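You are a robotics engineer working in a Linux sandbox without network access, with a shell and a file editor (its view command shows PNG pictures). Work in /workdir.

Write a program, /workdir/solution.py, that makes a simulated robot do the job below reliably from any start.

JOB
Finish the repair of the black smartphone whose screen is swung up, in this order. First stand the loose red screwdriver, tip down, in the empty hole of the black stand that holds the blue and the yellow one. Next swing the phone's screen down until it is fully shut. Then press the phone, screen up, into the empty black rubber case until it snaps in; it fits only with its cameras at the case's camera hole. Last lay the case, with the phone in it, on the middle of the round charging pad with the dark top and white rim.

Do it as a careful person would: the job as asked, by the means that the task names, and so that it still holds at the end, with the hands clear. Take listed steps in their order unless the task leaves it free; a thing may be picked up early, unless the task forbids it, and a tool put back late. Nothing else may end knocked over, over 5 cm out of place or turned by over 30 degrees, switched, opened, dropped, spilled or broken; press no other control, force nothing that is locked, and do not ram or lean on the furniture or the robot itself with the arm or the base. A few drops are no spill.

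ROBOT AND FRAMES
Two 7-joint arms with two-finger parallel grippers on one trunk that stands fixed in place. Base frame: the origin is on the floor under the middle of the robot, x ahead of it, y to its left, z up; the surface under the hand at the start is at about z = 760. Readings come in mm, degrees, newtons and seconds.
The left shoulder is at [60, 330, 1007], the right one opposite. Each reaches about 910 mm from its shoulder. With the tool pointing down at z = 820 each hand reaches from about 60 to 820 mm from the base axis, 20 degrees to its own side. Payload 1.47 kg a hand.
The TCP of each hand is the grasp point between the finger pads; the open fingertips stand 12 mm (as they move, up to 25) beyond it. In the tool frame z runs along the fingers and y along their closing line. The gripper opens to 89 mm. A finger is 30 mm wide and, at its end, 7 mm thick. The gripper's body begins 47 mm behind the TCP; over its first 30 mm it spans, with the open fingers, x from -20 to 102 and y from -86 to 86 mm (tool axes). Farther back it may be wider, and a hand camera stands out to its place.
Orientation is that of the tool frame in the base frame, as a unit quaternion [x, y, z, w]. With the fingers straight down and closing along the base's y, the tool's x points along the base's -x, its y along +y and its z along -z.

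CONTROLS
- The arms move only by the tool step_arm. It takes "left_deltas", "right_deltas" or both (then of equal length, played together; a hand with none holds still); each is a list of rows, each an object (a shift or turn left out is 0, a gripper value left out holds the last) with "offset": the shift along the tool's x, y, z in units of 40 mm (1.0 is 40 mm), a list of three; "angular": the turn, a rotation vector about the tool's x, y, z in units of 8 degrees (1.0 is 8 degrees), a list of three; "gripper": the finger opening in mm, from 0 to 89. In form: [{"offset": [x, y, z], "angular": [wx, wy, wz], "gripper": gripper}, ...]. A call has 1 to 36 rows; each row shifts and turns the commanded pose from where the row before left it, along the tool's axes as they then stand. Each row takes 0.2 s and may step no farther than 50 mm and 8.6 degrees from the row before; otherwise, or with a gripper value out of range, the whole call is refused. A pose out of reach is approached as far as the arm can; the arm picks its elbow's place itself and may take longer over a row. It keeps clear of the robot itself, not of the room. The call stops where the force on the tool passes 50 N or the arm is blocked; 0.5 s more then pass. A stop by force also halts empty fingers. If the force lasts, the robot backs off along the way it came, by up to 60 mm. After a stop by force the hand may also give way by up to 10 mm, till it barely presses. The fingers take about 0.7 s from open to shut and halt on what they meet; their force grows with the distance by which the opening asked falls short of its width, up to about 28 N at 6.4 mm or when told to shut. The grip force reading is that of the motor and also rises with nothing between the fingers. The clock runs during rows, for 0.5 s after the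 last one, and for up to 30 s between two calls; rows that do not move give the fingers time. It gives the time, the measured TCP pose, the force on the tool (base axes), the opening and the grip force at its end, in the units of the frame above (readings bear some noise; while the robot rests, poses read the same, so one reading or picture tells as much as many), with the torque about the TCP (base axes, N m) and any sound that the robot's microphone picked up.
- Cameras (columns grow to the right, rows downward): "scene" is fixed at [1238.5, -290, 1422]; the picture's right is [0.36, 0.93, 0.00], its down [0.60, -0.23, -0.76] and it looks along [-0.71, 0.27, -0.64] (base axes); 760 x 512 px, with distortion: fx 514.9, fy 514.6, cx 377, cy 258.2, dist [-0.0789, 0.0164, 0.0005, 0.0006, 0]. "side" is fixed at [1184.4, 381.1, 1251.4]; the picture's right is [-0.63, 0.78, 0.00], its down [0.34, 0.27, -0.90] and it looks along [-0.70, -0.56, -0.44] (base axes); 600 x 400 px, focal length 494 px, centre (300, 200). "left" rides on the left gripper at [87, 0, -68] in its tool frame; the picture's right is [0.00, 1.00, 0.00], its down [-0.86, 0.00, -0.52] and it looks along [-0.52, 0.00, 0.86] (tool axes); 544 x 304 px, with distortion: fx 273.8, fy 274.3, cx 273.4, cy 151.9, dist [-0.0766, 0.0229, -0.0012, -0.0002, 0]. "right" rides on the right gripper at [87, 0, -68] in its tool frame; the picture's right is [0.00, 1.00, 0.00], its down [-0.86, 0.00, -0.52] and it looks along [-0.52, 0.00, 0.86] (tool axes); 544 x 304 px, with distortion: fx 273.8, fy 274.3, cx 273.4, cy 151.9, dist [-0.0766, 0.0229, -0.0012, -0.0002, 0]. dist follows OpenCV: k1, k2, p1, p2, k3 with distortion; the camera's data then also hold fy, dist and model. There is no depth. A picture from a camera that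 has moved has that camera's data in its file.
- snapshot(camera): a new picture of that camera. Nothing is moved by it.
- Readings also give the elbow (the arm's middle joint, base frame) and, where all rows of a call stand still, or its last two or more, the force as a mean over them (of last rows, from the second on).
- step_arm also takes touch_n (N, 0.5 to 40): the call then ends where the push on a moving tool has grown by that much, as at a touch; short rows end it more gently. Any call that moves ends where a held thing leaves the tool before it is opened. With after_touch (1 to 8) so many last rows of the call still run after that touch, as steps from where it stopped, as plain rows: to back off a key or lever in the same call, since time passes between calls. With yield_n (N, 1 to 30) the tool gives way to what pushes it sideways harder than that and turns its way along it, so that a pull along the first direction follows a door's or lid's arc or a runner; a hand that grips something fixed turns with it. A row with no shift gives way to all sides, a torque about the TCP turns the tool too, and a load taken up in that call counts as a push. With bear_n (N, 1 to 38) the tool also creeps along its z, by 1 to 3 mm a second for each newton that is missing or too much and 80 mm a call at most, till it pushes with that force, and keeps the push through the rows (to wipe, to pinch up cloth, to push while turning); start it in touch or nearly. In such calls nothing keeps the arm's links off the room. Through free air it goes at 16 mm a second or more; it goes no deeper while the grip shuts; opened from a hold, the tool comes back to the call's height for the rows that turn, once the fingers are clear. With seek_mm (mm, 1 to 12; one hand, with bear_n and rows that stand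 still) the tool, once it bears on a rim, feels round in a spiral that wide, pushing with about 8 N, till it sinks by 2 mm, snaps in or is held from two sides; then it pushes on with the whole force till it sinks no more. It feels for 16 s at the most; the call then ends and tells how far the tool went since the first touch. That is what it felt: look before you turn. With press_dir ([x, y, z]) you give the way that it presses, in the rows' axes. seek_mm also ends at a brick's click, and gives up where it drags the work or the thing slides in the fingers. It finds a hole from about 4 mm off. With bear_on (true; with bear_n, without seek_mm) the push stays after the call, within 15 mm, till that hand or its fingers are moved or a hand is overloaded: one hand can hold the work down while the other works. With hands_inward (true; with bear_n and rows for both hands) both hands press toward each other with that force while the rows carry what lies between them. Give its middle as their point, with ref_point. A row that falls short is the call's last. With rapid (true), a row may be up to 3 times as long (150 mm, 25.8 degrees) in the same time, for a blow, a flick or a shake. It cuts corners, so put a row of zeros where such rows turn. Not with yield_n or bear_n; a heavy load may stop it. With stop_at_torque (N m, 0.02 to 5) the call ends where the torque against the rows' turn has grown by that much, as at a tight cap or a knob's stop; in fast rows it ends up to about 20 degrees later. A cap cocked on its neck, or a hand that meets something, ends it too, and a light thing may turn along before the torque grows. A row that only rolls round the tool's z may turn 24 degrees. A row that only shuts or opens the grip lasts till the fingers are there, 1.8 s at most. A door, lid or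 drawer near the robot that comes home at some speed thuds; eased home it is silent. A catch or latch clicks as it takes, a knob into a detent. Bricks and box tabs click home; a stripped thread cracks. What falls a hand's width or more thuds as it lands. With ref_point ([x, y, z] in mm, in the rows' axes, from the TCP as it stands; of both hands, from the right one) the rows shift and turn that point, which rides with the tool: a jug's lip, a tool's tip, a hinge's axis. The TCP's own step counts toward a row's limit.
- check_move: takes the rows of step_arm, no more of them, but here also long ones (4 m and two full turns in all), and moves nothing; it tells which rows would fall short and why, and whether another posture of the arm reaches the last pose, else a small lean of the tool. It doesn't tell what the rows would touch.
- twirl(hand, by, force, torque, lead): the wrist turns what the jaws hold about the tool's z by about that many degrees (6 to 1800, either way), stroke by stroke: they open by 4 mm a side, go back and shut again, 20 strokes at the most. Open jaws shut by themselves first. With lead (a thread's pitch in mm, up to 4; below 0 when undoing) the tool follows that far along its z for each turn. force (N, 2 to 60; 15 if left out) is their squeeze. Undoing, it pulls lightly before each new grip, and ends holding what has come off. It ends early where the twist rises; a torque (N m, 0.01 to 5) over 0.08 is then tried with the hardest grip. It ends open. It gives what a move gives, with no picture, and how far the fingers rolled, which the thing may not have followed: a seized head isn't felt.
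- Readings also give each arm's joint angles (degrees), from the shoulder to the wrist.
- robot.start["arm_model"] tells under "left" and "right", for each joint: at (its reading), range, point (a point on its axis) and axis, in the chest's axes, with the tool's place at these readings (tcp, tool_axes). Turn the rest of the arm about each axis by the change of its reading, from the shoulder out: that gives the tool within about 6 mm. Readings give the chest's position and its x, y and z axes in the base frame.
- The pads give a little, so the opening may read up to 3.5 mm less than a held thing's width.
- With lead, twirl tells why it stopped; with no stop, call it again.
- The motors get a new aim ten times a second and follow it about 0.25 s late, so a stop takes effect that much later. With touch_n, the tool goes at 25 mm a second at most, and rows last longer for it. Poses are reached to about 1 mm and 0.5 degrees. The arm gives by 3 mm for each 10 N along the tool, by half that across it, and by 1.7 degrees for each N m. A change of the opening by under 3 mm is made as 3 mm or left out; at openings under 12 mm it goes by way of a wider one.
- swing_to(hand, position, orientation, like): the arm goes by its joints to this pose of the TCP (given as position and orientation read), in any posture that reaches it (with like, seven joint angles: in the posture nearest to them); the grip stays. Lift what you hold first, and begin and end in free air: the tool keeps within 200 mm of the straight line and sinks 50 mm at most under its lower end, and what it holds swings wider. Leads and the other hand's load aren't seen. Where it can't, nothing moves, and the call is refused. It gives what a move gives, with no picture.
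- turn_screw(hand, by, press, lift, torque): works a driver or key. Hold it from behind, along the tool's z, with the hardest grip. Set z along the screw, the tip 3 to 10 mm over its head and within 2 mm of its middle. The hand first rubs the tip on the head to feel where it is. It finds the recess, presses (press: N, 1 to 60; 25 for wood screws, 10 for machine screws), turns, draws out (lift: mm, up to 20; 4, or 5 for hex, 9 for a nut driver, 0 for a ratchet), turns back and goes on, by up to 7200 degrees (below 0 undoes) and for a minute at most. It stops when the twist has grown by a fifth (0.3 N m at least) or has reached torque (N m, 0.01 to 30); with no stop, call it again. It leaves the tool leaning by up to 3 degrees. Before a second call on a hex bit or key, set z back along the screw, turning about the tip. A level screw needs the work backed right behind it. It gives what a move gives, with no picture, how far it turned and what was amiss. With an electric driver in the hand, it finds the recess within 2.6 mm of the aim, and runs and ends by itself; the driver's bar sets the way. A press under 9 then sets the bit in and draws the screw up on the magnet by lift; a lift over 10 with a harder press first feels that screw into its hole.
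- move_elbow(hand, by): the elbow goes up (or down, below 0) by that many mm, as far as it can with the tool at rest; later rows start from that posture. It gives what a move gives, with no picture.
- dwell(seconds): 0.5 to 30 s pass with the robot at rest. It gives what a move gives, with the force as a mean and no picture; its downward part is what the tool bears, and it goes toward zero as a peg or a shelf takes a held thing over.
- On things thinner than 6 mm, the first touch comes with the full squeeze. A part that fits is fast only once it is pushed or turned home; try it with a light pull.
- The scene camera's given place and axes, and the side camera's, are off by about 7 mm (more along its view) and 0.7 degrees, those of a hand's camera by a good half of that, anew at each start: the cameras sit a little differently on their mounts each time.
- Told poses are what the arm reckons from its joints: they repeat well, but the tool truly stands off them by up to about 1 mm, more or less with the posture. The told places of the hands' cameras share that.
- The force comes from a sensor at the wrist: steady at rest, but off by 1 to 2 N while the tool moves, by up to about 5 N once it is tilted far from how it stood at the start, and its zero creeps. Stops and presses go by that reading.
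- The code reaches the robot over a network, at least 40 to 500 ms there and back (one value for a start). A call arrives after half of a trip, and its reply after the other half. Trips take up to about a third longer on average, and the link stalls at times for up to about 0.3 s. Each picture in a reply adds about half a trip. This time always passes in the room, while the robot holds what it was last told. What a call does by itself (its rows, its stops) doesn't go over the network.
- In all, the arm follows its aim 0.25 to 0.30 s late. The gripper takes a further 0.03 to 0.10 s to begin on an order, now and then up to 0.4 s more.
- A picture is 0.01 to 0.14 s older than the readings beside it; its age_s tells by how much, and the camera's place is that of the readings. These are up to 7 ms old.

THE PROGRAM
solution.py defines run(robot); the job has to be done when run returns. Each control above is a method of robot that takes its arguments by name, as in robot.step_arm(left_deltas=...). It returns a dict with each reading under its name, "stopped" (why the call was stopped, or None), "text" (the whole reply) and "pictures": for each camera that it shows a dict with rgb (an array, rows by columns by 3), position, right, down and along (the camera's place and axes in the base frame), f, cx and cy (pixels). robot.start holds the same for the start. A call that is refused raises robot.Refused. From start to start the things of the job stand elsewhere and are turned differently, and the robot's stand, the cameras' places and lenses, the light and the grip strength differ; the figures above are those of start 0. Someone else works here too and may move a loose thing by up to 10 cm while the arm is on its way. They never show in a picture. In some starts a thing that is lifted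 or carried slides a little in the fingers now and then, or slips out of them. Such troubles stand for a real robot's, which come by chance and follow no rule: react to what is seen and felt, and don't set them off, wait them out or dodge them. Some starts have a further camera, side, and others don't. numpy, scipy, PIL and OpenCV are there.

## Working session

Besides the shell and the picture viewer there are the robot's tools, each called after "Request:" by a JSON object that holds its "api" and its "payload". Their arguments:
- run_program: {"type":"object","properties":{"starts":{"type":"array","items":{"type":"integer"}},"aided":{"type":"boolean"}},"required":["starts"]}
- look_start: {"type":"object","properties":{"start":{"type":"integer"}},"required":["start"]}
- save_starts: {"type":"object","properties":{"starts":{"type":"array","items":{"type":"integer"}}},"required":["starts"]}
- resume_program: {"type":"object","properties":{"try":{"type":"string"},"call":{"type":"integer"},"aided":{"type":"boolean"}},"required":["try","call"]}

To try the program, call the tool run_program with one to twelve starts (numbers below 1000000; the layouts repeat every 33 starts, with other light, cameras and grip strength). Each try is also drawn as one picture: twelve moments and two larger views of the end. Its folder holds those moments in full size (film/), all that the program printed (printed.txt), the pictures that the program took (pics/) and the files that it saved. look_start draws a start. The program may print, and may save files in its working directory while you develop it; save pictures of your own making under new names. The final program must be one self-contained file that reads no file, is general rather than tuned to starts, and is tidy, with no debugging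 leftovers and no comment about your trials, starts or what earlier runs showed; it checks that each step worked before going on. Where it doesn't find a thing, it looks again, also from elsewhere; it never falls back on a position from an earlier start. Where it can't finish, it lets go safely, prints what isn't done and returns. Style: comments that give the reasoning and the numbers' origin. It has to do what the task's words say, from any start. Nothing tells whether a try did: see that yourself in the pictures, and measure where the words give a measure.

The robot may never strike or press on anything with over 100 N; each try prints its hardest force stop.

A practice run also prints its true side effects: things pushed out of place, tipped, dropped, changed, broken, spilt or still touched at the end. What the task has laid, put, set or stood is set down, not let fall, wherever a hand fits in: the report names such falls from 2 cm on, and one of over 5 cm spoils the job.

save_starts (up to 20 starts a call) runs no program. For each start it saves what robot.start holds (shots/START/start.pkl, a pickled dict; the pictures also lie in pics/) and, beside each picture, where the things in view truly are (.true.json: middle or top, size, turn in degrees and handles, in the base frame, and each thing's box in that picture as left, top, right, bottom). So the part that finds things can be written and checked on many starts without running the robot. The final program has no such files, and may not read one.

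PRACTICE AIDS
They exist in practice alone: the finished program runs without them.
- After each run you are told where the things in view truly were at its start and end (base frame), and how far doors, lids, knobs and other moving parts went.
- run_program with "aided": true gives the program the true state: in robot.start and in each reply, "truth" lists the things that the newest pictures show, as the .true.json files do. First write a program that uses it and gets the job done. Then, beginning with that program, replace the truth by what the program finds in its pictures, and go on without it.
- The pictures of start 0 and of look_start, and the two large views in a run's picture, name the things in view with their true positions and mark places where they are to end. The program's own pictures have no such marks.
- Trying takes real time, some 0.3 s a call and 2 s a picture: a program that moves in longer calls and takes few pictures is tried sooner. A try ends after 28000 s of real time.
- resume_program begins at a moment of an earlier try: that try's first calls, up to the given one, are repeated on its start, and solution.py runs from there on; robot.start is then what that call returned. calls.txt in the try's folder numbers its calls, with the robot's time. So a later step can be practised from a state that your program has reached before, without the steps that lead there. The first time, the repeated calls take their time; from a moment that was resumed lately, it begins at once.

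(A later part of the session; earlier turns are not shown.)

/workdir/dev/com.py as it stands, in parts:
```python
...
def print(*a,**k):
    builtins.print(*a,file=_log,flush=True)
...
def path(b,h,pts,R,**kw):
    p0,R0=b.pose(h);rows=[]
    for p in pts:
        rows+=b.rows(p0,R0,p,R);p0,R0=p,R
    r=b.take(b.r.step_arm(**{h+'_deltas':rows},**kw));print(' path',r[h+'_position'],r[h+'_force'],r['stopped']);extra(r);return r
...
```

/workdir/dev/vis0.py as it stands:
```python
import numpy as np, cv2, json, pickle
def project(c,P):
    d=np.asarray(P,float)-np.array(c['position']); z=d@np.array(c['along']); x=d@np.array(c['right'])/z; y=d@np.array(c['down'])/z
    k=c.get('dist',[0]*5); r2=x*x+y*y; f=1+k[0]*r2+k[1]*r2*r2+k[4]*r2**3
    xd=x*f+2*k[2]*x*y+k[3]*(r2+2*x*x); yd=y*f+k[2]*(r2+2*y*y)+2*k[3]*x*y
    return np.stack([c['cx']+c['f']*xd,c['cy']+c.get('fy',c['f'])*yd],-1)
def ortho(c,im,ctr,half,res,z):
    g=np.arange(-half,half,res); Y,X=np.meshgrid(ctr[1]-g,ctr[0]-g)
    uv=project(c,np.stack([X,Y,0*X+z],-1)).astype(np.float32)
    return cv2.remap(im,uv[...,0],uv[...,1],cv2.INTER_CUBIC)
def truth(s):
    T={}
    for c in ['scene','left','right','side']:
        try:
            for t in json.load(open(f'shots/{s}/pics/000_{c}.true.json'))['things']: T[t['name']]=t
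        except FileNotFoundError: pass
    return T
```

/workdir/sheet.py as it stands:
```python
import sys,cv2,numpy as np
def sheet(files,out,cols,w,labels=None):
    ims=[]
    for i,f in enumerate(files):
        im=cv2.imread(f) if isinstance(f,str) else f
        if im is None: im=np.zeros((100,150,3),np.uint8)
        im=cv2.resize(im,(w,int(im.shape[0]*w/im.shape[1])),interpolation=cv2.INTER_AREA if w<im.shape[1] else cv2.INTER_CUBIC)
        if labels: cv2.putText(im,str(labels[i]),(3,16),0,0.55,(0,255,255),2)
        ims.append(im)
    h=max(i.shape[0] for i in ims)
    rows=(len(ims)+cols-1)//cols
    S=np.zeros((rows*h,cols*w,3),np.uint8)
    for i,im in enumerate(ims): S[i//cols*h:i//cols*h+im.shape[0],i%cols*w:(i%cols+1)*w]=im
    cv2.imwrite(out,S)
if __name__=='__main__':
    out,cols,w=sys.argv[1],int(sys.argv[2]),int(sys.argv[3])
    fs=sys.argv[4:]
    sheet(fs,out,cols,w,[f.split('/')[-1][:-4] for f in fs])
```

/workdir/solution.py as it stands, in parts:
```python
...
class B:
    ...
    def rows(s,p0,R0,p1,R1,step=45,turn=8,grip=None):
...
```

```bash
cd /workdir; python3 sheet.py v/a.png 2 760 start0/pics/000_scene.png start0/pics/000_side.png start0/pics/000_left.png start0/pics/000_right.png; ls runs/004_start0/pics; cat dev/e1.py; python3 - <<'E'
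import json
print(json.dumps(json.load(open('shots/0/pics/000_scene.true.json')))[:6000])
E
```

```text
000_left.json
000_left.png
000_right.json
000_right.png
000_scene.json
000_scene.png
000_side.json
000_side.png
004_left.json
004_left.png
006_left.json
006_left.png
008_left.json
008_left.png
011_left.json
011_left.png
013_left.json
013_left.png
016_left.json
016_left.png
018_left.json
018_left.png
021_left.json
021_left.png
025_right.json
025_right.png
027_right.json
027_right.png
031_right.json
031_right.png
033_right.json
033_right.png
036_right.json
036_right.png
038_right.json
038_right.png
def run(robot):
    b=B(robot)
    rep=b.go('right',[380,-420,1050])
    look(b,'left',[643,205,766],135,200)
    look(b,'left',[577,82,766],127,230,0)
    look(b,'left',[577,82,766],37,230,0)
    look(b,'left',[577,82,780],-53,220,31)
    look(b,'left',[577,82,780],127,220,31)
    look(b,'left',[418,-40,765],180,220,0)
    look(b,'left',[418,-40,765],180,160,0)
    look(b,'left',[418,-40,765],90,200,31)
    swing(b,'left',[400,250,1050],down(0))
    look(b,'right',[485,-188,800],180,220,0)
    look(b,'right',[676,-218,770],180,240,0)
    swing(b,'left',[450,100,880],down(90))
    swing(b,'right',[450,-130,950],down(90,-30))
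    b.snap('right')
    b.grip('left',12)
    b.snap('right')
    swing(b,'left',[450,100,880],down(0))
    b.snap('right')
    b.grip('left',89)
    b.snap('right')
    for t in b.truth.values():
        if 'phone' in t['name'] or 'pad' in t['name']: print(t)
{"time_s": 0.0, "things": [{"name": "red precision screwdriver", "centre": [643.0, 205.0, 766.0], "size": [12.0, 12.0, 110.0], "yaw": -135.0, "tilt": 90, "foot_top_z": [759.0, 772.0], "box": [501, 252, 517, 290]}, {"name": "front driver stand hole", "top": [475.0, -178.0, 764.0], "size": [14.0, 14.0], "yaw": -135.0}, {"name": "phone screen", "centre": [600.0, 52.0, 804.0], "handles": [[631.0, 71.0, 839.0]], "moves": "turns", "axis": [0.8, 0.6, 0.0], "pivot": [599.0, 54.0, 768.0], "now": 95.0, "shut_open": [0.0, 115.0], "box": [395, 236, 465, 287]}, {"name": "black phone case", "centre": [418.0, -40.0, 765.0], "size": [152.0, 78.0, 10.0], "yaw": -94.0, "tilt": 0, "foot_top_z": [760.0, 770.0], "box": [314, 215, 390, 250]}, {"name": "charging pad", "top": [676.0, -218.0, 770.0], "size": [90.0, 90.0], "yaw": 144.0}, {"name": "blue precision screwdriver", "centre": [498.0, -198.0, 819.0], "size": [12.0, 12.0, 110.0], "yaw": -135.0, "tilt": 3, "foot_top_z": [764.0, 874.0], "box": [278, 227, 288, 261]}, {"name": "yellow precision screwdriver", "centre": [518.0, -218.0, 819.0], "size": [12.0, 12.0, 110.0], "yaw": -135.0, "tilt": 3, "foot_top_z": [764.0, 874.0], "box": [268, 237, 279, 270]}, {"name": "black driver stand", "centre": [495.0, -198.0, 781.0], "size": [44.0, 90.0, 42.0], "yaw": -135.0, "tilt": 0, "foot_top_z": [760.0, 802.0], "box": [266, 245, 308, 292]}, {"name": "black speaker module", "centre": [560.0, -87.0, 772.0], "size": [48.0, 23.0, 3.0], "yaw": 163.0, "tilt": 0, "foot_top_z": [770.0, 773.0], "box": [346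, 269, 358, 288]}, {"name": "grey loudspeaker", "centre": [579.0, -155.0, 763.0], "size": [43.0, 16.0, 4.0], "yaw": -135.0, "tilt": 0, "foot_top_z": [761.0, 765.0], "box": [308, 290, 331, 303]}, {"name": "red phone battery", "centre": [557.0, -84.0, 768.0], "size": [99.0, 43.0, 5.0], "yaw": -139.0, "tilt": 0, "foot_top_z": [765.0, 770.0], "box": [325, 263, 380, 294]}, {"name": "opened phone", "centre": [564.0, -92.0, 767.0], "size": [148.0, 72.0, 7.0], "yaw": -139.0, "tilt": 0, "foot_top_z": [764.0, 771.0], "box": [309, 258, 392, 307]}, {"name": "flat screen pouch", "centre": [564.0, -91.0, 762.0], "size": [166.0, 93.0, 4.0], "yaw": -134.0, "tilt": 0, "foot_top_z": [760.0, 764.0], "box": [302, 257, 400, 313]}, {"name": "clear zip bag", "centre": [598.0, -166.0, 765.0], "corners": [[647.0, -219.0, 761.0], [668.0, -148.0, 762.0], [550.0, -114.0, 775.0], [528.0, -184.0, 767.0]], "top_z": 775.0, "own_corners": [[550.0, -114.0, 775.0], [528.0, -184.0, 767.0], [647.0, -219.0, 761.0], [668.0, -148.0, 762.0]], "lies_open": 1.0, "box": [296, 276, 338, 331]}, {"name": "wireless charging pad cord", "centre": [632.0, -247.0, 782.0], "corners": [[651.0, -325.0, 783.0], [636.0, -183.0, 766.0], [625.0, -182.0, 772.0], [651.0, -325.0, 783.0]], "top_z": 791.0, "box": [232, 311, 316, 340]}, {"name": "black sub board", "centre": [614.0, -133.0, 762.0], "size": [31.0, 27.0, 1.0], "yaw": -135.0, "tilt": 0, "foot_top_z": [761.0, 762.0], "box": [329, 301, 342, 314]}]}
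```

View /workdir/v/a.png

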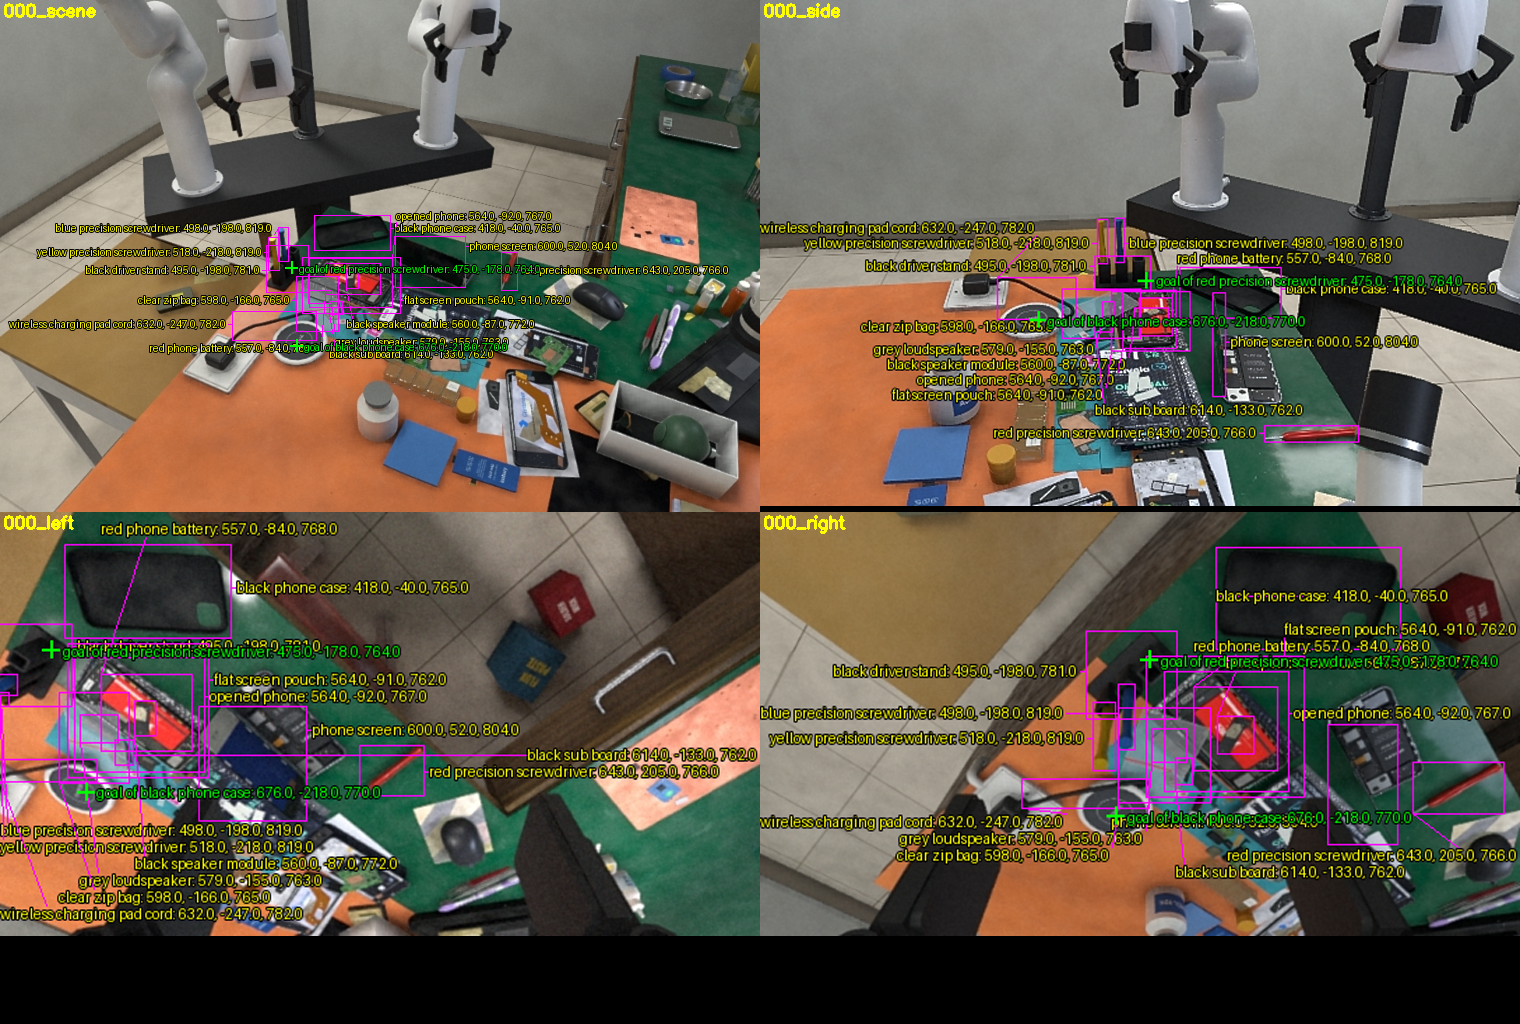

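```bash
cd /workdir; cd runs/004_start0/pics; python3 ../../../sheet.py ../../../v/a.png 3 660 004_left.png 006_left.png 008_left.png 011_left.png 013_left.png 016_left.png 018_left.png 021_left.png 025_right.png 027_right.png 031_right.png 033_right.png; cat 006_left.json
```

```text
{"position": [577.2, 80.4, 996.1], "right": [-0.8008, -0.599, 0.0008], "down": [-0.599, 0.8008, 0.0017], "along": [-0.0016, 0.0009, -1.0], "f": 273.8, "cx": 273.4, "cy": 151.9, "fy": 274.3, "dist": [-0.0766, 0.0229, -0.0012, -0.0002, 0], "model": "radial", "age_s": 0.028}
```

View /workdir/v/a.png

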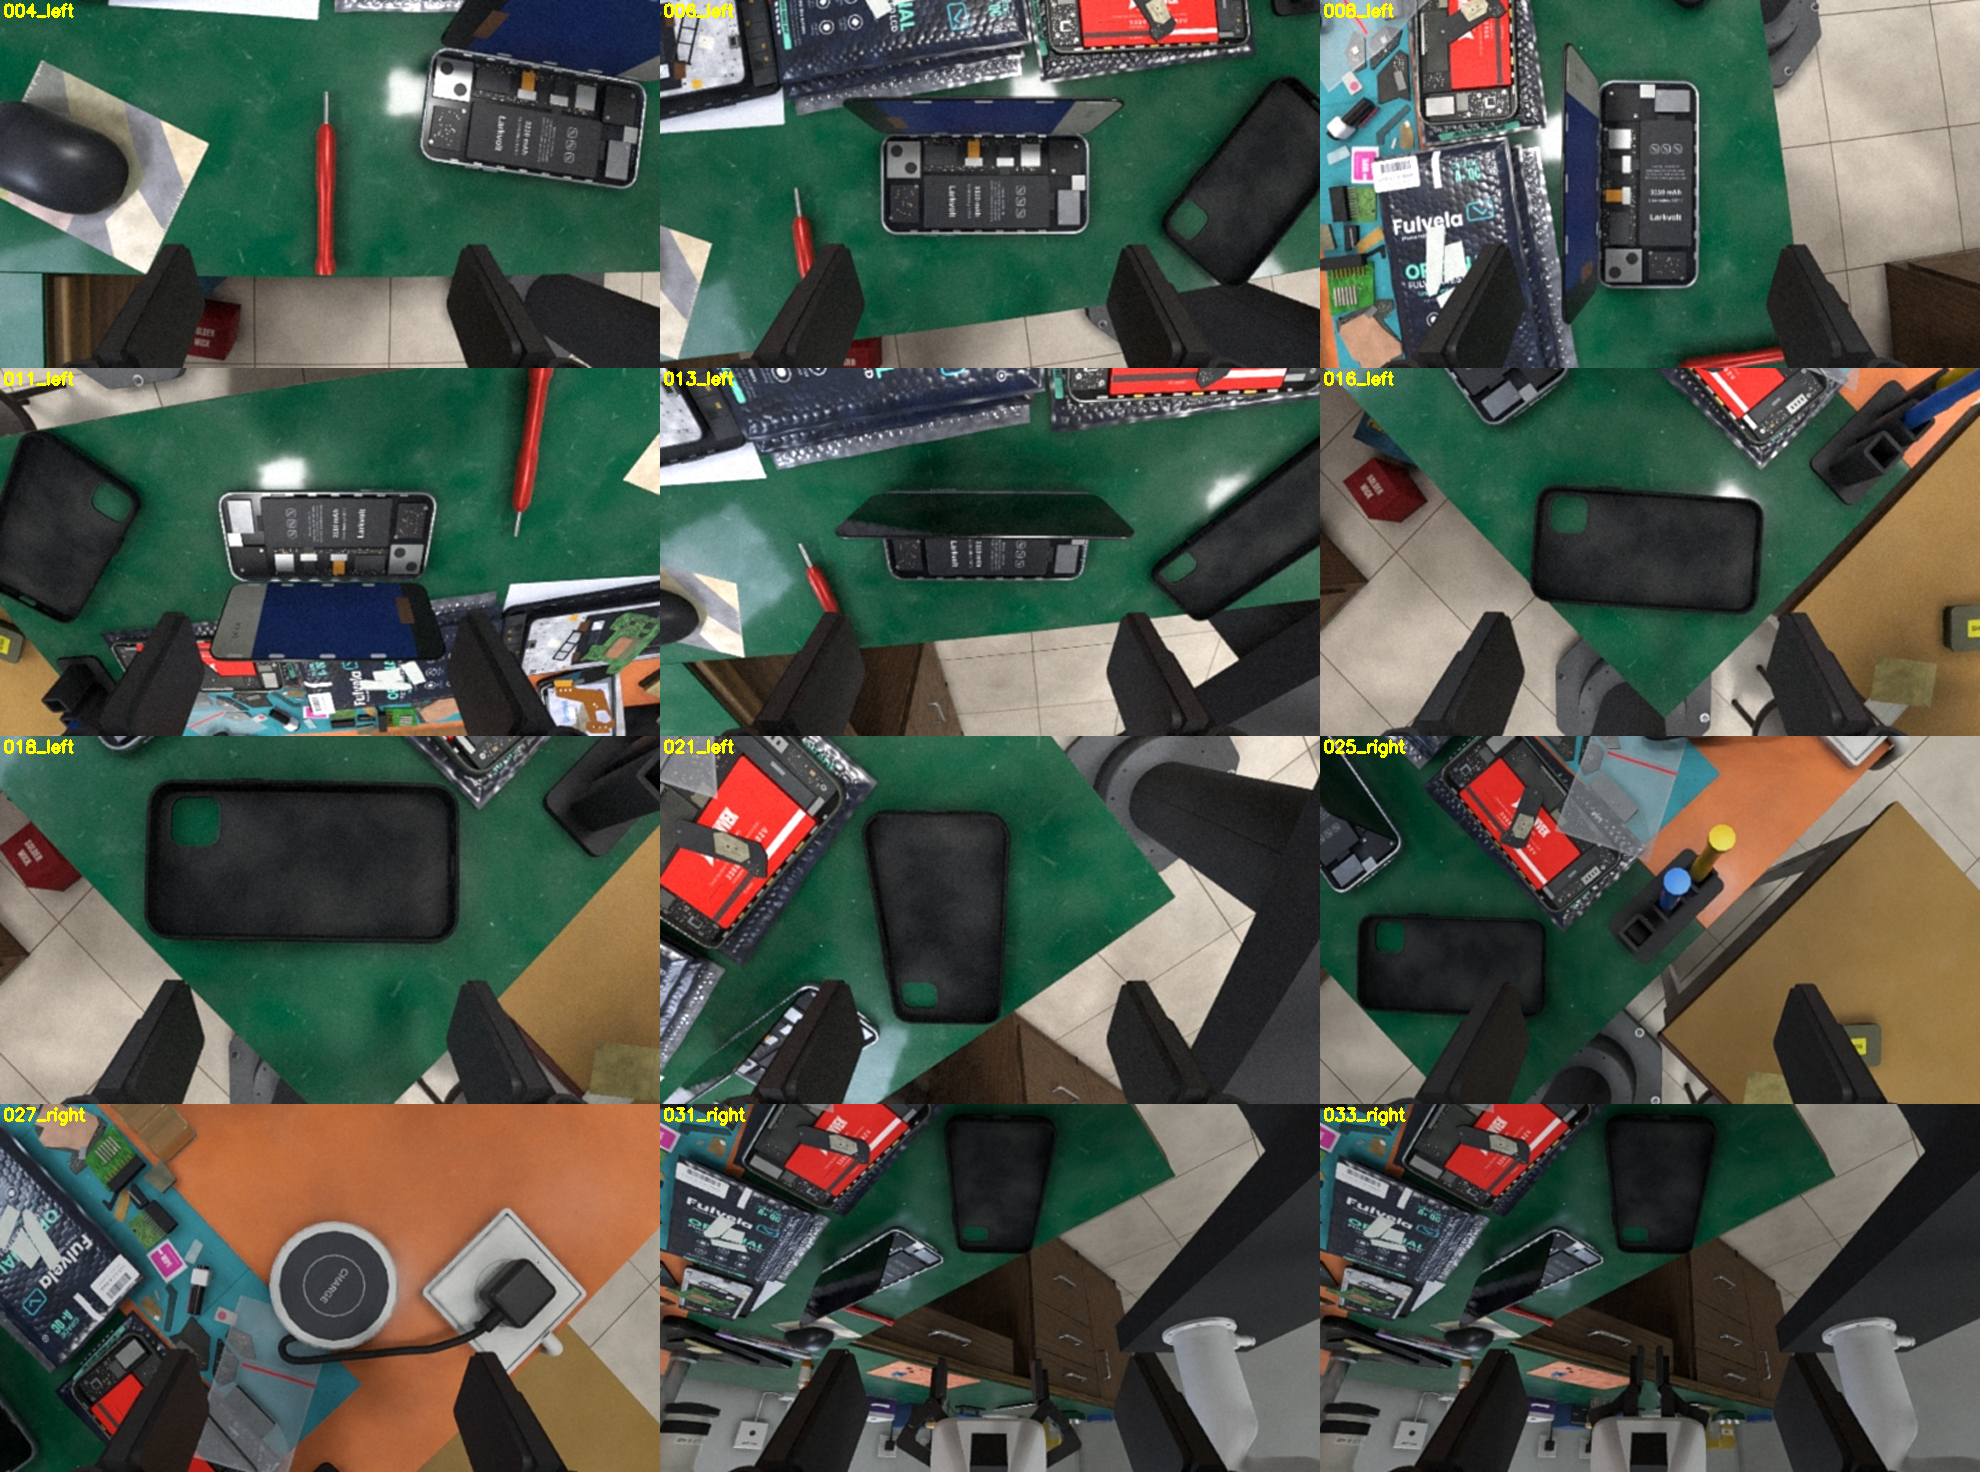

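```bash
cd /workdir; python3 - <<'E'
import sys; sys.path.insert(0,'dev')
from vis0 import *
for s in range(33):
    T=truth(s)
    def c(n):
        t=T.get(n); 
        return None if t is None else np.array(t.get('centre',t.get('top')))[:2]
    h=c('front driver stand hole'); yw=T['front driver stand hole']['yaw'] if h is not None else None
    a=np.radians(yw+135); R=np.array([[np.cos(a),np.sin(a)],[-np.sin(a),np.cos(a)]])
    def rel(p): return '   -   ' if p is None else '%4d,%4d'%tuple(R@(p-h))
    ps=T.get('phone screen'); k=T.get('black phone case')
    pl=[n for n in T if 'plug' in n or 'socket' in n]
    print(s,yw,'hole',h.astype(int),'drv',rel(c('red precision screwdriver')),'piv',rel(np.array(ps['pivot'][:2])) if ps else None, int(np.degrees(np.arctan2(*(R@ps['axis'][:2])[::-1]))) if ps else None,'case',rel(c('black phone case')),k and (k['yaw']-yw-135+180)%360-180,'pad',rel(c('charging pad')),[rel(c(n)) for n in pl])
E
```

```text
0 -135.0 hole [ 475 -178] drv  168, 383 piv  124, 232 36 case  -57, 138 -94.0 pad  201, -40 []
1 -135.0 hole [ 369 -214] drv  168, 384 piv  124, 232 36 case  -81, 123 164.0 pad  202, -36 []
2 -135.0 hole [ 475 -178] drv  168, 383 piv  124, 232 36 case  -27, 159 54.0 pad  201, -39 []
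3 -90.0 hole [462 160] drv  168, 383 piv  124, 231 36 case  -47, 111 -128.0 pad  162, -70 []
4 -135.0 hole [ 404 -178] drv  169, 383 piv  124, 232 36 case  -84, 129 -43.0 pad  201, -39 [' 197,-168']
5 -135.0 hole [ 404 -178] drv  169, 383 piv  124, 232 36 case  -28, 167 120.0 pad  201, -39 []
6 -135.0 hole [ 475 -178] drv  168, 383 piv  124, 232 36 case  -61, 185 -132.0 pad  278,-236 []
7 -135.0 hole [ 440 -213] drv  168, 383 piv  124, 232 36 case  -73, 109 135.0 pad  201, -40 []
8 -135.0 hole [ 440 -143] drv  168, 383 piv  124, 232 36 case  -83, 115 175.0 pad  203, -33 []
9 -135.0 hole [ 440 -143] drv  168, 384 piv  124, 232 36 case  -40, 168 133.0 pad  202, -35 []
10 -135.0 hole [ 440 -143] drv  168, 384 piv  124, 232 36 case  -48, 111 -128.0 pad  157, -76 []
11 -135.0 hole [ 440 -143] drv  168, 383 piv  124, 232 36 case  -46, 178 -144.0 pad  200, -39 []
12 -135.0 hole [ 440 -143] drv  168, 384 piv  124, 232 36 case  -23, 171 138.0 pad  200, -40 []
13 -135.0 hole [ 440 -143] drv  168, 384 piv  124, 232 36 case  -72, 113 -49.0 pad  198, -42 []
14 -135.0 hole [ 440 -143] drv  168, 384 piv  124, 232 36 case  -84, 120 -6.0 pad  200, -39 []
15 -90.0 hole [462 -40] drv  168, 383 piv  124, 231 36 case  -81, 150 -117.0 pad  197, -42 []
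16 -135.0 hole [ 404 -178] drv  169, 383 piv  124, 232 36 case  -14, 148 -138.0 pad  201, -40 []
17 -90.0 hole [412 210] drv  168, 383 piv  124, 231 36 case  -75, 119 -154.0 pad  198, -41 []
18 -90.0 hole [412 210] drv  168, 383 piv  124, 231 36 case  -68, 178 -131.0 pad  161, -72 []
19 -135.0 hole [ 369 -214] drv  168, 384 piv  124, 232 36 case  -76, 144 -166.0 pad  190, -50 []
20 -135.0 hole [ 475 -178] drv  168, 383 piv  124, 232 36 case  -32, 179 129.0 pad  199, -41 []
21 -135.0 hole [ 404 -178] drv  169, 383 piv  124, 232 36 case  -90, 137 56.0 pad  199, -41 []
22 -135.0 hole [ 440 -143] drv  168, 383 piv  124, 232 36 case  -73, 132 103.0 pad  200, -39 []
23 -135.0 hole [ 440 -143] drv  168, 384 piv  124, 232 36 case  -60, 137 136.0 pad  171, -64 [' 196,-168']
24 -135.0 hole [ 440 -143] drv  168, 384 piv  124, 232 36 case  -69, 146 -29.0 pad  199, -40 []
25 -135.0 hole [ 440 -143] drv  168, 384 piv  124, 232 36 case  -19, 173 -46.0 pad  197, -44 []
26 -135.0 hole [ 440 -143] drv  168, 383 piv  124, 232 36 case  -93, 117 117.0 pad  200, -39 []
27 -135.0 hole [ 440 -143] drv  168, 383 piv  124, 232 36 case  -51, 173 49.0 pad  200, -41 []
28 -90.0 hole [412 160] drv  168, 383 piv  124, 231 36 case  -47, 111 -128.0 pad  200, -38 []
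29 -135.0 hole [ 440 -143] drv  168, 384 piv  124, 232 36 case  -75, 120 -65.0 pad  199, -41 []
30 -135.0 hole [ 404 -178] drv  169, 383 piv  124, 232 36 case  -49, 148 31.0 pad  199, -41 [' 197,-168']
31 -135.0 hole [ 404 -178] drv  169, 383 piv  124, 232 36 case  -17, 132 -141.0 pad  201, -39 []
32 -135.0 hole [ 440 -143] drv  168, 383 piv  124, 232 36 case  -55, 156 0.0 pad  200, -39 []
```

```bash
mkdir -p /workdir/src; cd /workdir; cat > src/m0.py <<'E'
import itertools
import cv2
import numpy as np
from scipy.spatial.transform import Rotation

UP = np.array([0.0, 0.0, 1.0])
TABLE = 760.0
CRUISE = TABLE + 160
CAMERA_AT = np.array([87.0, 0.0, -68.0])
CAMERA_LEAN = 31.2
SHOULDER = {"left": np.array([60.0, 330.0]), "right": np.array([60.0, -330.0])}

def unit(v):
    return np.asarray(v, float) / np.linalg.norm(v)
def turn(axis, degrees):
    return Rotation.from_rotvec(unit(axis) * degrees, degrees=True).as_matrix()
def heading(degrees):
    return np.array([np.cos(np.radians(degrees)), np.sin(np.radians(degrees)), 0.0])
def bearing(v):
    return float(np.degrees(np.arctan2(v[1], v[0])))
def wrap(degrees):
    return (degrees + 180) % 360 - 180
def tool(yaw, pitch=0.0):
    """camera side toward heading(yaw)"""
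    return turn(UP, yaw) @ np.diag([1.0, -1.0, -1.0]) @ turn([0, 1, 0], pitch)

def swing_and_roll(Ra, Rb):
    axis = np.cross(Ra[:, 2], Rb[:, 2])
    swing = axis / (np.linalg.norm(axis) + 1e-12) * np.degrees(np.arctan2(np.linalg.norm(axis), Ra[:, 2] @ Rb[:, 2]))
    rest = (Rotation.from_rotvec(swing, degrees=True).as_matrix() @ Ra).T @ Rb
    return swing, bearing(rest[:, 0])

def between(a, b, laps, step, angle):
    (pa, Ra), (pb, Rb) = a, b
    swing, roll = swing_and_roll(Ra, Rb)
    roll += 360 * laps
    n = int(max(np.linalg.norm(pb - pa) / step, np.hypot(np.linalg.norm(swing), roll) / angle)) + 1
    return [(pa + (pb - pa) * t, Rotation.from_rotvec(swing * t, degrees=True).as_matrix() @ Ra @ turn(UP, roll * t))
            for t in np.arange(1, n + 1) / n]

def to_rows(poses):
    return [{"offset": (Ra.T @ (pb - pa) / 40).tolist(),
             "angular": (Rotation.from_matrix(Ra.T @ Rb).as_rotvec(degrees=True) / 8).tolist()}
            for (pa, Ra), (pb, Rb) in zip(poses, poses[1:])]

class Hand:
    def __init__(self, robot, name, readings):
        self.robot, self.name, self.readings = robot, name, readings
    def read(self, key):
        return np.array(self.readings[self.name + "_" + key], float)
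    @property
    def pose(self):
        return self.read("position"), Rotation.from_quat(self.read("orientation")).as_matrix()
    def send(self, rows, **options):
        for i in range(0, len(rows), 36):
            reply = self.robot.step_arm(**{self.name + "_deltas": rows[i:i + 36]}, **options)
            self.readings.update(reply)
            if reply["stopped"]:
                break
        return reply
    def ways(self, poses):
        a, wrist, options = self.pose, self.read("joint angles")[6], []
        for b in poses:
            swept = wrap(bearing(b[0][:2] - SHOULDER[self.name]) - bearing(a[0][:2] - SHOULDER[self.name]))
            options.append(swing_and_roll(a[1], b[1])[1] + swept)
            a = b
        found = [(0.0, wrist, [])]
        for change in options:
            found = [(max(worst, abs(w + change + 360 * k)), w + change + 360 * k, laps + [k])
                     for worst, w, laps in found for k in (0, -1, 1)
                     if abs(w + change + 360 * k) < 215 and (k == 0 or abs(change) > 10)]
        return sorted((worst, laps, w) for worst, w, laps in found)
    def check(self, poses, laps):
        path = [self.pose]
        for b, k in zip(poses, laps):
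            path += between(path[-1], b, k, 400, 60)
        reply = self.robot.check_move(**{self.name + "_deltas": to_rows(path)})
        return reply
    def go(self, p, R, laps=0, step=45, angle=8, **options):
        return self.send(to_rows([self.pose] + between(self.pose, (p, R), laps, step, angle)), **options)
E
cat > dev/c1.py <<'E'
import builtins, json, time
np.set_printoptions(precision=2, suppress=True, linewidth=160)
_log=open('log.txt','w')
def print(*a,**k): builtins.print(*a,file=_log,flush=True)
def view_pose(pt,yaw,pitch,z=CRUISE):
    R=tool(yaw,pitch); al=R@turn([0,1,0],-CAMERA_LEAN)@UP
    cam=R@CAMERA_AT; d=(z+cam[2]-pt[2])/-al[2]
    return np.array(pt,float)-al*d-cam,R
def run(robot):
    rd=dict(robot.start); H={n:Hand(robot,n,rd) for n in SHOULDER}; truth={}; tags=[]
    def snap(h,tag):
        r=robot.snapshot(camera=h.name); rd.update(r)
        for t in r['truth']: truth[t['name']]=t
        tags.append((tag,h.name,h.pose[0].tolist(),h.pose[1].tolist(),float(h.read('grip_width'))))
    for t in robot.start['truth']: truth[t['name']]=t
    def visit(h,pose,tag=None):
        for worst,laps,w in h.ways([pose]):
            t=time.time(); c=h.check([pose],laps)
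            bad=any('short' in k for k in c)
            if bad: print('  no',h.name,tag,round(w),c['text'][:230]); continue
            r=h.go(*pose,laps[0]); p,R=h.pose
            print(f"t{r['t']:.0f}",h.name,tag,'err',p-pose[0],round(np.degrees(Rotation.from_matrix(R.T@pose[1]).magnitude()),2),'pred',round(w),h.read('joint angles').round(),h.read('elbow'),r['stopped'])
            if tag: snap(h,tag)
            return True
        return False
    for n,sg in(('left',1),('right',-1)):
        h=H[n]
        plan=[((440,200,1085),-90,0),((500,170,1085),-20,31),((400,260,1085),15,31),((420,260,1050),90,0),((480,200,1000),60,15)] if sg>0 else \
             [((440,-200,1085),-90,0),((520,-170,1085),-20,31),((400,-200,1085),15,31),((420,-220,1050),90,0),((500,-200,1000),60,15)]
        for p,y,pi in plan: visit(h,(np.array(p,float),tool(y,pi)),'survey')
        if sg>0: visit(h,(np.array([350,450,1090.]),tool(0)))
    visit(H['right'],(np.array([350,-450,1090.]),tool(0)))
    def at(n): t=truth[n]; return np.array(t.get('centre',t.get('top')),float)
    def looks(h,n,tag,spec):
        pt=at(n); az=bearing(pt[:2]-SHOULDER[h.name])
        for dy,pi in spec: visit(h,view_pose(pt,az+dy,pi),tag)
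    L,R_=H['left'],H['right']
    looks(L,'red precision screwdriver','driver',[(0,31)])
    looks(L,'black smartphone','phone',[(0,31),(90,15)])
    looks(L,'black phone case','case',[(0,31),(-90,15)])
    looks(L,'black driver stand','stand',[(0,31),(90,20)])
    h=L
    if at('charging pad')[1]<0:
        visit(L,(np.array([350,450,1090.]),tool(0))); h=R_
    looks(h,'charging pad','pad',[(0,31),(90,0),(-90,0),(-150,0),(0,45)])
    json.dump({'truth':truth,'tags':tags},open('data.json','w'))
    p,R=h.pose; p=p+[-100,0,0]; R=tool(0); visit(h,(p,R))
    for i in range(8):
        h.go(p,R); p1,R1=h.pose; print('fix',p1-p,Rotation.from_matrix(R.T@R1).as_rotvec(degrees=True))
    for i in range(8):
        p=p-[0,0,2]; h.send([{'offset':[0,0,.05]}]); p1,R1=h.pose; print('dn',p1-p,Rotation.from_matrix(R.T@R1).as_rotvec(degrees=True))
    for i in range(6):
        p=p+[0.3,0,0]; h.send([{'offset':[0.3/40,0,0]}]); p1,R1=h.pose; print('x',p1-p,Rotation.from_matrix(R.T@R1).as_rotvec(degrees=True))
    for i in range(3):
        h.send([{}]); p1,R1=h.pose; print('0',p1-p,Rotation.from_matrix(R.T@R1).as_rotvec(degrees=True))
E
cat src/m0.py dev/c1.py > solution.py
```

```text
(no output)
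```

Request:
{"api": "run_program", "payload": {"starts": [10], "aided": true}}

```text
start 10: the program ran to its end; ended at 79 s after 83 calls; force stops 0; side effects: none; picture: runs/012_start10/film.png
truly, at the start (base frame, mm): red precision screwdriver middle [608.0, 241.0, 766.0], turned -135.0 degrees; front driver stand hole top [440.0, -143.0, 764.0], turned -135.0 degrees; phone screen middle [565.0, 88.0, 804.0], turned to 95.0 degrees (shut 0.0, open 115.0); black phone case middle [392.0, -32.0, 765.0], turned -128.0 degrees; charging pad top [597.0, -219.0, 770.0], turned 115.0 degrees; blue precision screwdriver middle [463.0, -163.0, 819.0], turned -135.0 degrees; yellow precision screwdriver middle [483.0, -182.0, 819.0], turned -135.0 degrees; black phone battery middle [535.0, 122.0, 763.0], turned -143.0 degrees; black smartphone middle [542.0, 118.0, 763.0], turned -143.0 degrees; battery connector middle [543.0, 94.0, 764.0], turned to 0.0 degrees (shut 0.0, open 45.0); screen connector middle [560.0, 108.0, 764.0], turned to 0.0 degrees (shut 0.0, open 45.0); black driver stand middle [460.0, -163.0, 781.0], turned -135.0 degrees; case side button middle [440.0, -34.0, 765.0], slid to -0.0 (shut 0.0, open 1.0); black speaker module middle [525.0, -51.0, 772.0], turned 163.0 degrees; red phone battery middle [521.0, -49.0, 768.0], turned -139.0 degrees; opened phone middle [528.0, -56.0, 767.0], turned -139.0 degrees
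truly, at the end (base frame, mm): red precision screwdriver middle [608.0, 241.0, 766.0], turned -135.0 degrees; front driver stand hole top [440.0, -143.0, 764.0], turned -135.0 degrees; phone screen middle [565.0, 88.0, 804.0], turned to 95.0 degrees (shut 0.0, open 115.0); black phone case middle [392.0, -32.0, 765.0], turned -128.0 degrees; charging pad top [597.0, -219.0, 770.0], turned 115.0 degrees; yellow precision screwdriver middle [483.0, -182.0, 819.0], turned -135.0 degrees; blue precision screwdriver middle [463.0, -163.0, 819.0], turned -135.0 degrees; black driver stand middle [460.0, -163.0, 781.0], turned -135.0 degrees; wireless charging pad cord middle [594.0, -215.0, 791.0]; clear zip bag middle [554.0, -138.0, 765.0], its own corners [[506.0, -85.0, 774.0], [485.0, -154.0, 764.0], [603.0, -191.0, 761.0], [624.0, -121.0, 762.0]], 100% lying open; grey loudspeaker middle [544.0, -120.0, 763.0], turned -135.0 degrees; wireless charging pad middle [597.0, -219.0, 765.0], turned 115.0 degrees; case side button middle [440.0, -34.0, 765.0], slid to -0.0 (shut 0.0, open 1.0); black speaker module middle [525.0, -51.0, 772.0], turned 163.0 degrees; opened phone middle [528.0, -56.0, 767.0], turned -139.0 degrees; black sub board middle [579.0, -98.0, 762.0], turned -135.0 degrees
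truly, parts that move: phone screen turns from 0 (shut) to 115 (open) degrees: 95 at the start, 95 to 95 on the way, 95 at the end; battery connector turns from 0 (shut) to 45 (open) degrees: 0 at the start, 0 to 0 on the way, 0 at the end; screen connector turns from 0 (shut) to 45 (open) degrees: 0 at the start, 0 to 0 on the way, 0 at the end; case side button slides from 0 (shut) to 1 (open) mm: -0 at the start, -0 to -0 on the way, -0 at the end
```

```bash
cd /workdir; cut -c1-260 runs/012_start10/log.txt; cd runs/012_start10/pics; python3 ../../../sheet.py ../../../v/a.png 4 480 $(ls *_left.png *_right.png | sort | tail -n +3)
```

```text
  no left survey 129 left hand would fall short: row 2, 3, 4, 5 (row 2: joint 7 at its end (1 is at the shoulder); short by 6.0 mm and 23.0 degrees; another posture of the arm reaches the last pose)
  no left survey 58 left hand would fall short: row 2, 3, 4 (row 2: joint 7 at its end (1 is at the shoulder); short by 13.0 mm and 25.0 degrees; another posture of the arm reaches the last pose)
  no left survey 32 left hand would fall short: row 2, 3 (row 2: the arm would meet the robot's body; short by 17.0 mm and 29.0 degrees; another posture of the arm reaches the last pose)
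  no left survey -43 left hand would fall short: row 2 (row 2: the arm would meet the robot's body; short by 7.0 mm and 8.0 degrees; another posture of the arm reaches the last pose)
  no left survey -19 left hand would fall short: row 2, 3 (row 2: joint 7 at its end (1 is at the shoulder); short by 3.0 mm and 5.0 degrees; another posture of the arm reaches the last pose)
  no left None 81 left hand would fall short: row 2, 3 (row 2: the arm would meet the robot's body; short by 59.0 mm and 37.0 degrees; another posture of the arm reaches the last pose)
t8 right survey err [-0.2 -0.4 -0.6] 0.24 pred 115 [ 14. -15.   4. 113.   1.  82. 108.] [  33.9 -333.  1304. ] None
t11 right survey err [-0.1  0.8 -0.8] 0.2 pred 38 [ 20. -15.   7. 122. -26.  53.  59.] [  33.9 -333.  1304. ] None
t13 right survey err [-0.3  0.2 -0.1] 0.33 pred 30 [ 34. -48.  -8. 148. -16.  50.  19.] [ -86.9 -437.1 1243. ] None
t16 right survey err [0.4 0.  1. ] 0.2 pred -60 [ 57. -24. -33. 123. -13.  79. -61.] [  40.1 -413.1 1291.9] None
t18 right survey err [-0.1 -0.6 -1.1] 0.29 pred -31 [ 56. -14. -42. 126.   1.  54. -46.] [  70.1 -378.2 1301. ] None
t21 right None err [-1.2 -0.5 -0.4] 0.43 pred -25 [ 22. -39. -30. 125. -18.  90.  -2.] [ -69.1 -411.7 1262.9] None
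  no left driver 58 left hand would fall short: row 2, 3, 4 (row 2: joint 7 at its end (1 is at the shoulder); short by 27.0 mm and 28.0 degrees; another posture of the arm reaches the last pose)
  no left phone 58 left hand would fall short: row 2, 3, 4 (row 2: joint 7 at its end (1 is at the shoulder); short by 19.0 mm and 28.0 degrees; another posture of the arm reaches the last pose)
  no left phone -31 left hand would fall short: row 2 (row 2: joint 7 at its end (1 is at the shoulder); short by 65.0 mm and 44.0 degrees; another posture of the arm reaches the last pose)
  no left case 58 left hand would fall short: row 2, 3, 4 (row 2: joint 2, 7 at its end (1 is at the shoulder); short by 26.0 mm and 28.0 degrees; another posture of the arm reaches the last pose)
  no left case 148 left hand would fall short: row 2, 3, 4, 5 (row 2: joint 2, 7 at its end (1 is at the shoulder); short by 14.0 mm and 18.0 degrees; another posture of the arm reaches the last pose)
t23 left case err [-0.09 -0.05 -0.4 ] 0.26 pred -212 [  78.   10.  -37.  116.   24.   61. -110.] [ 111.1  247.  1288.1] None
  no left stand 164 left hand would fall short: row 3, 4, 5 (row 3: joint 7 at its end (1 is at the shoulder); short by 13.0 mm and 33.0 degrees; another posture of the arm reaches the last pose)
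t27 left stand err [ 0.19 -0.06  0.8 ] 0.44 pred -196 [ 97.  17. -46. 123.  35.  16. -26.] [  81.9  207.  1276.8] None
t30 left stand err [0.45 0.03 0.5 ] 0.24 pred -111 [ 97.  56. -65.  73.  29.  76.  79.] [  78.2   72.  1154.1] None
  no left None -168 left hand would fall short: row 4, 5, 6 (row 4: the arm would meet the robot's body; short by 57.0 mm and 28.0 degrees; another posture of the arm reaches the last pose)
t35 left None err [ 0.5 -1.   0.5] 0.34 pred 192 [ 126.   35. -158.  126.   12.   88.  -36.] [  -1.   214.3 1274.1] None
t37 right pad err [-0.73 -0.47 -0.9 ] 0.27 pred 20 [ 41.  -4. -30. 143.  -8.  10.   6.] [  97. -333. 1302.] None
t41 right pad err [ 0.31  1.11 -0.4 ] 0.3 pred -79 [ 38.  19. -25. 102.   9.  61. -92.] [ 185.1 -259.1 1268. ] None
t46 right pad err [-0.01  0.39 -0.2 ] 0.25 pred 79 [ 54.  28. -55. 102.  26.  64.  68.] [ 191.1 -224.1 1251.9] None
t49 right pad err [-0.77 -0.26 -0.3 ] 0.15 pred 130 [ 73.  27. -72. 111.  29.  63. 127.] [ 150.9 -203.8 1261.1] None
t54 right pad err [0.7  0.13 0.7 ] 0.11 pred -21 [ 147.    8. -125.  138.  131.   -3. -120.] [  75.9 -289.1 1300.8] None
t57 right None err [-0.9 -1.7 -1. ] 0.11 pred -105 [ 121.   41. -115.  138.   40.   67.  -18.] [  11.  -155.9 1244. ] None
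fix [1.1 1.  1. ] [ 0.   -0.11 -0.11]
fix [-0.1 -0.4 -0.3] [ 0.   -0.11 -0.11]
fix [-0.4  0.5 -0.5] [ 0.   -0.11 -0.11]
fix [-0.2 -0.7  0.8] [0.23 0.34 0.46]
fix [ 0.4  0.9 -0.6] [ 0.   -0.11 -0.11]
fix [-0.5 -0.6  0.4] [ 0.   -0.11 -0.11]
fix [ 0.7 -0.2 -0.6] [ 0.   -0.11 -0.11]
fix [-0.5  0.4  0.6] [ 0.    0.   -0.11]
dn [-0.8  0.4  0.3] [ 0.   -0.11 -0.11]
dn [-0.7  0.5  0.4] [ 0.   -0.11 -0.11]
dn [-0.2  0.5  0.1] [ 0.   -0.11 -0.11]
dn [-0.4  0.7  0.3] [ 0.   -0.11 -0.11]
dn [-0.5  0.5  0. ] [ 0.   -0.11 -0.11]
dn [-0.4  0.7  0. ] [ 0.   -0.11 -0.11]
dn [-0.4  0.6  0.9] [ 0.   -0.11 -0.11]
dn [-0.3  0.6  0.6] [ 0.   -0.11 -0.11]
x [-0.5  0.6  0.8] [ 0.   -0.11 -0.11]
x [-0.2  0.9  1.1] [ 0.   -0.11 -0.11]
x [-0.6  0.9  1.1] [ 0.   -0.11 -0.11]
x [-0.9  0.9  1.1] [ 0.   -0.11 -0.11]
x [-0.5 -0.3  0.8] [ 0.   -0.11 -0.11]
x [-0.1  0.3  0.9] [ 0.   -0.11 -0.11]
0 [-0.2  0.3  0.9] [ 0.   -0.11 -0.11]
0 [-0.2  0.3  0.9] [ 0.   -0.11 -0.11]
0 [-0.2  0.3  0.9] [ 0.   -0.11 -0.11]
```

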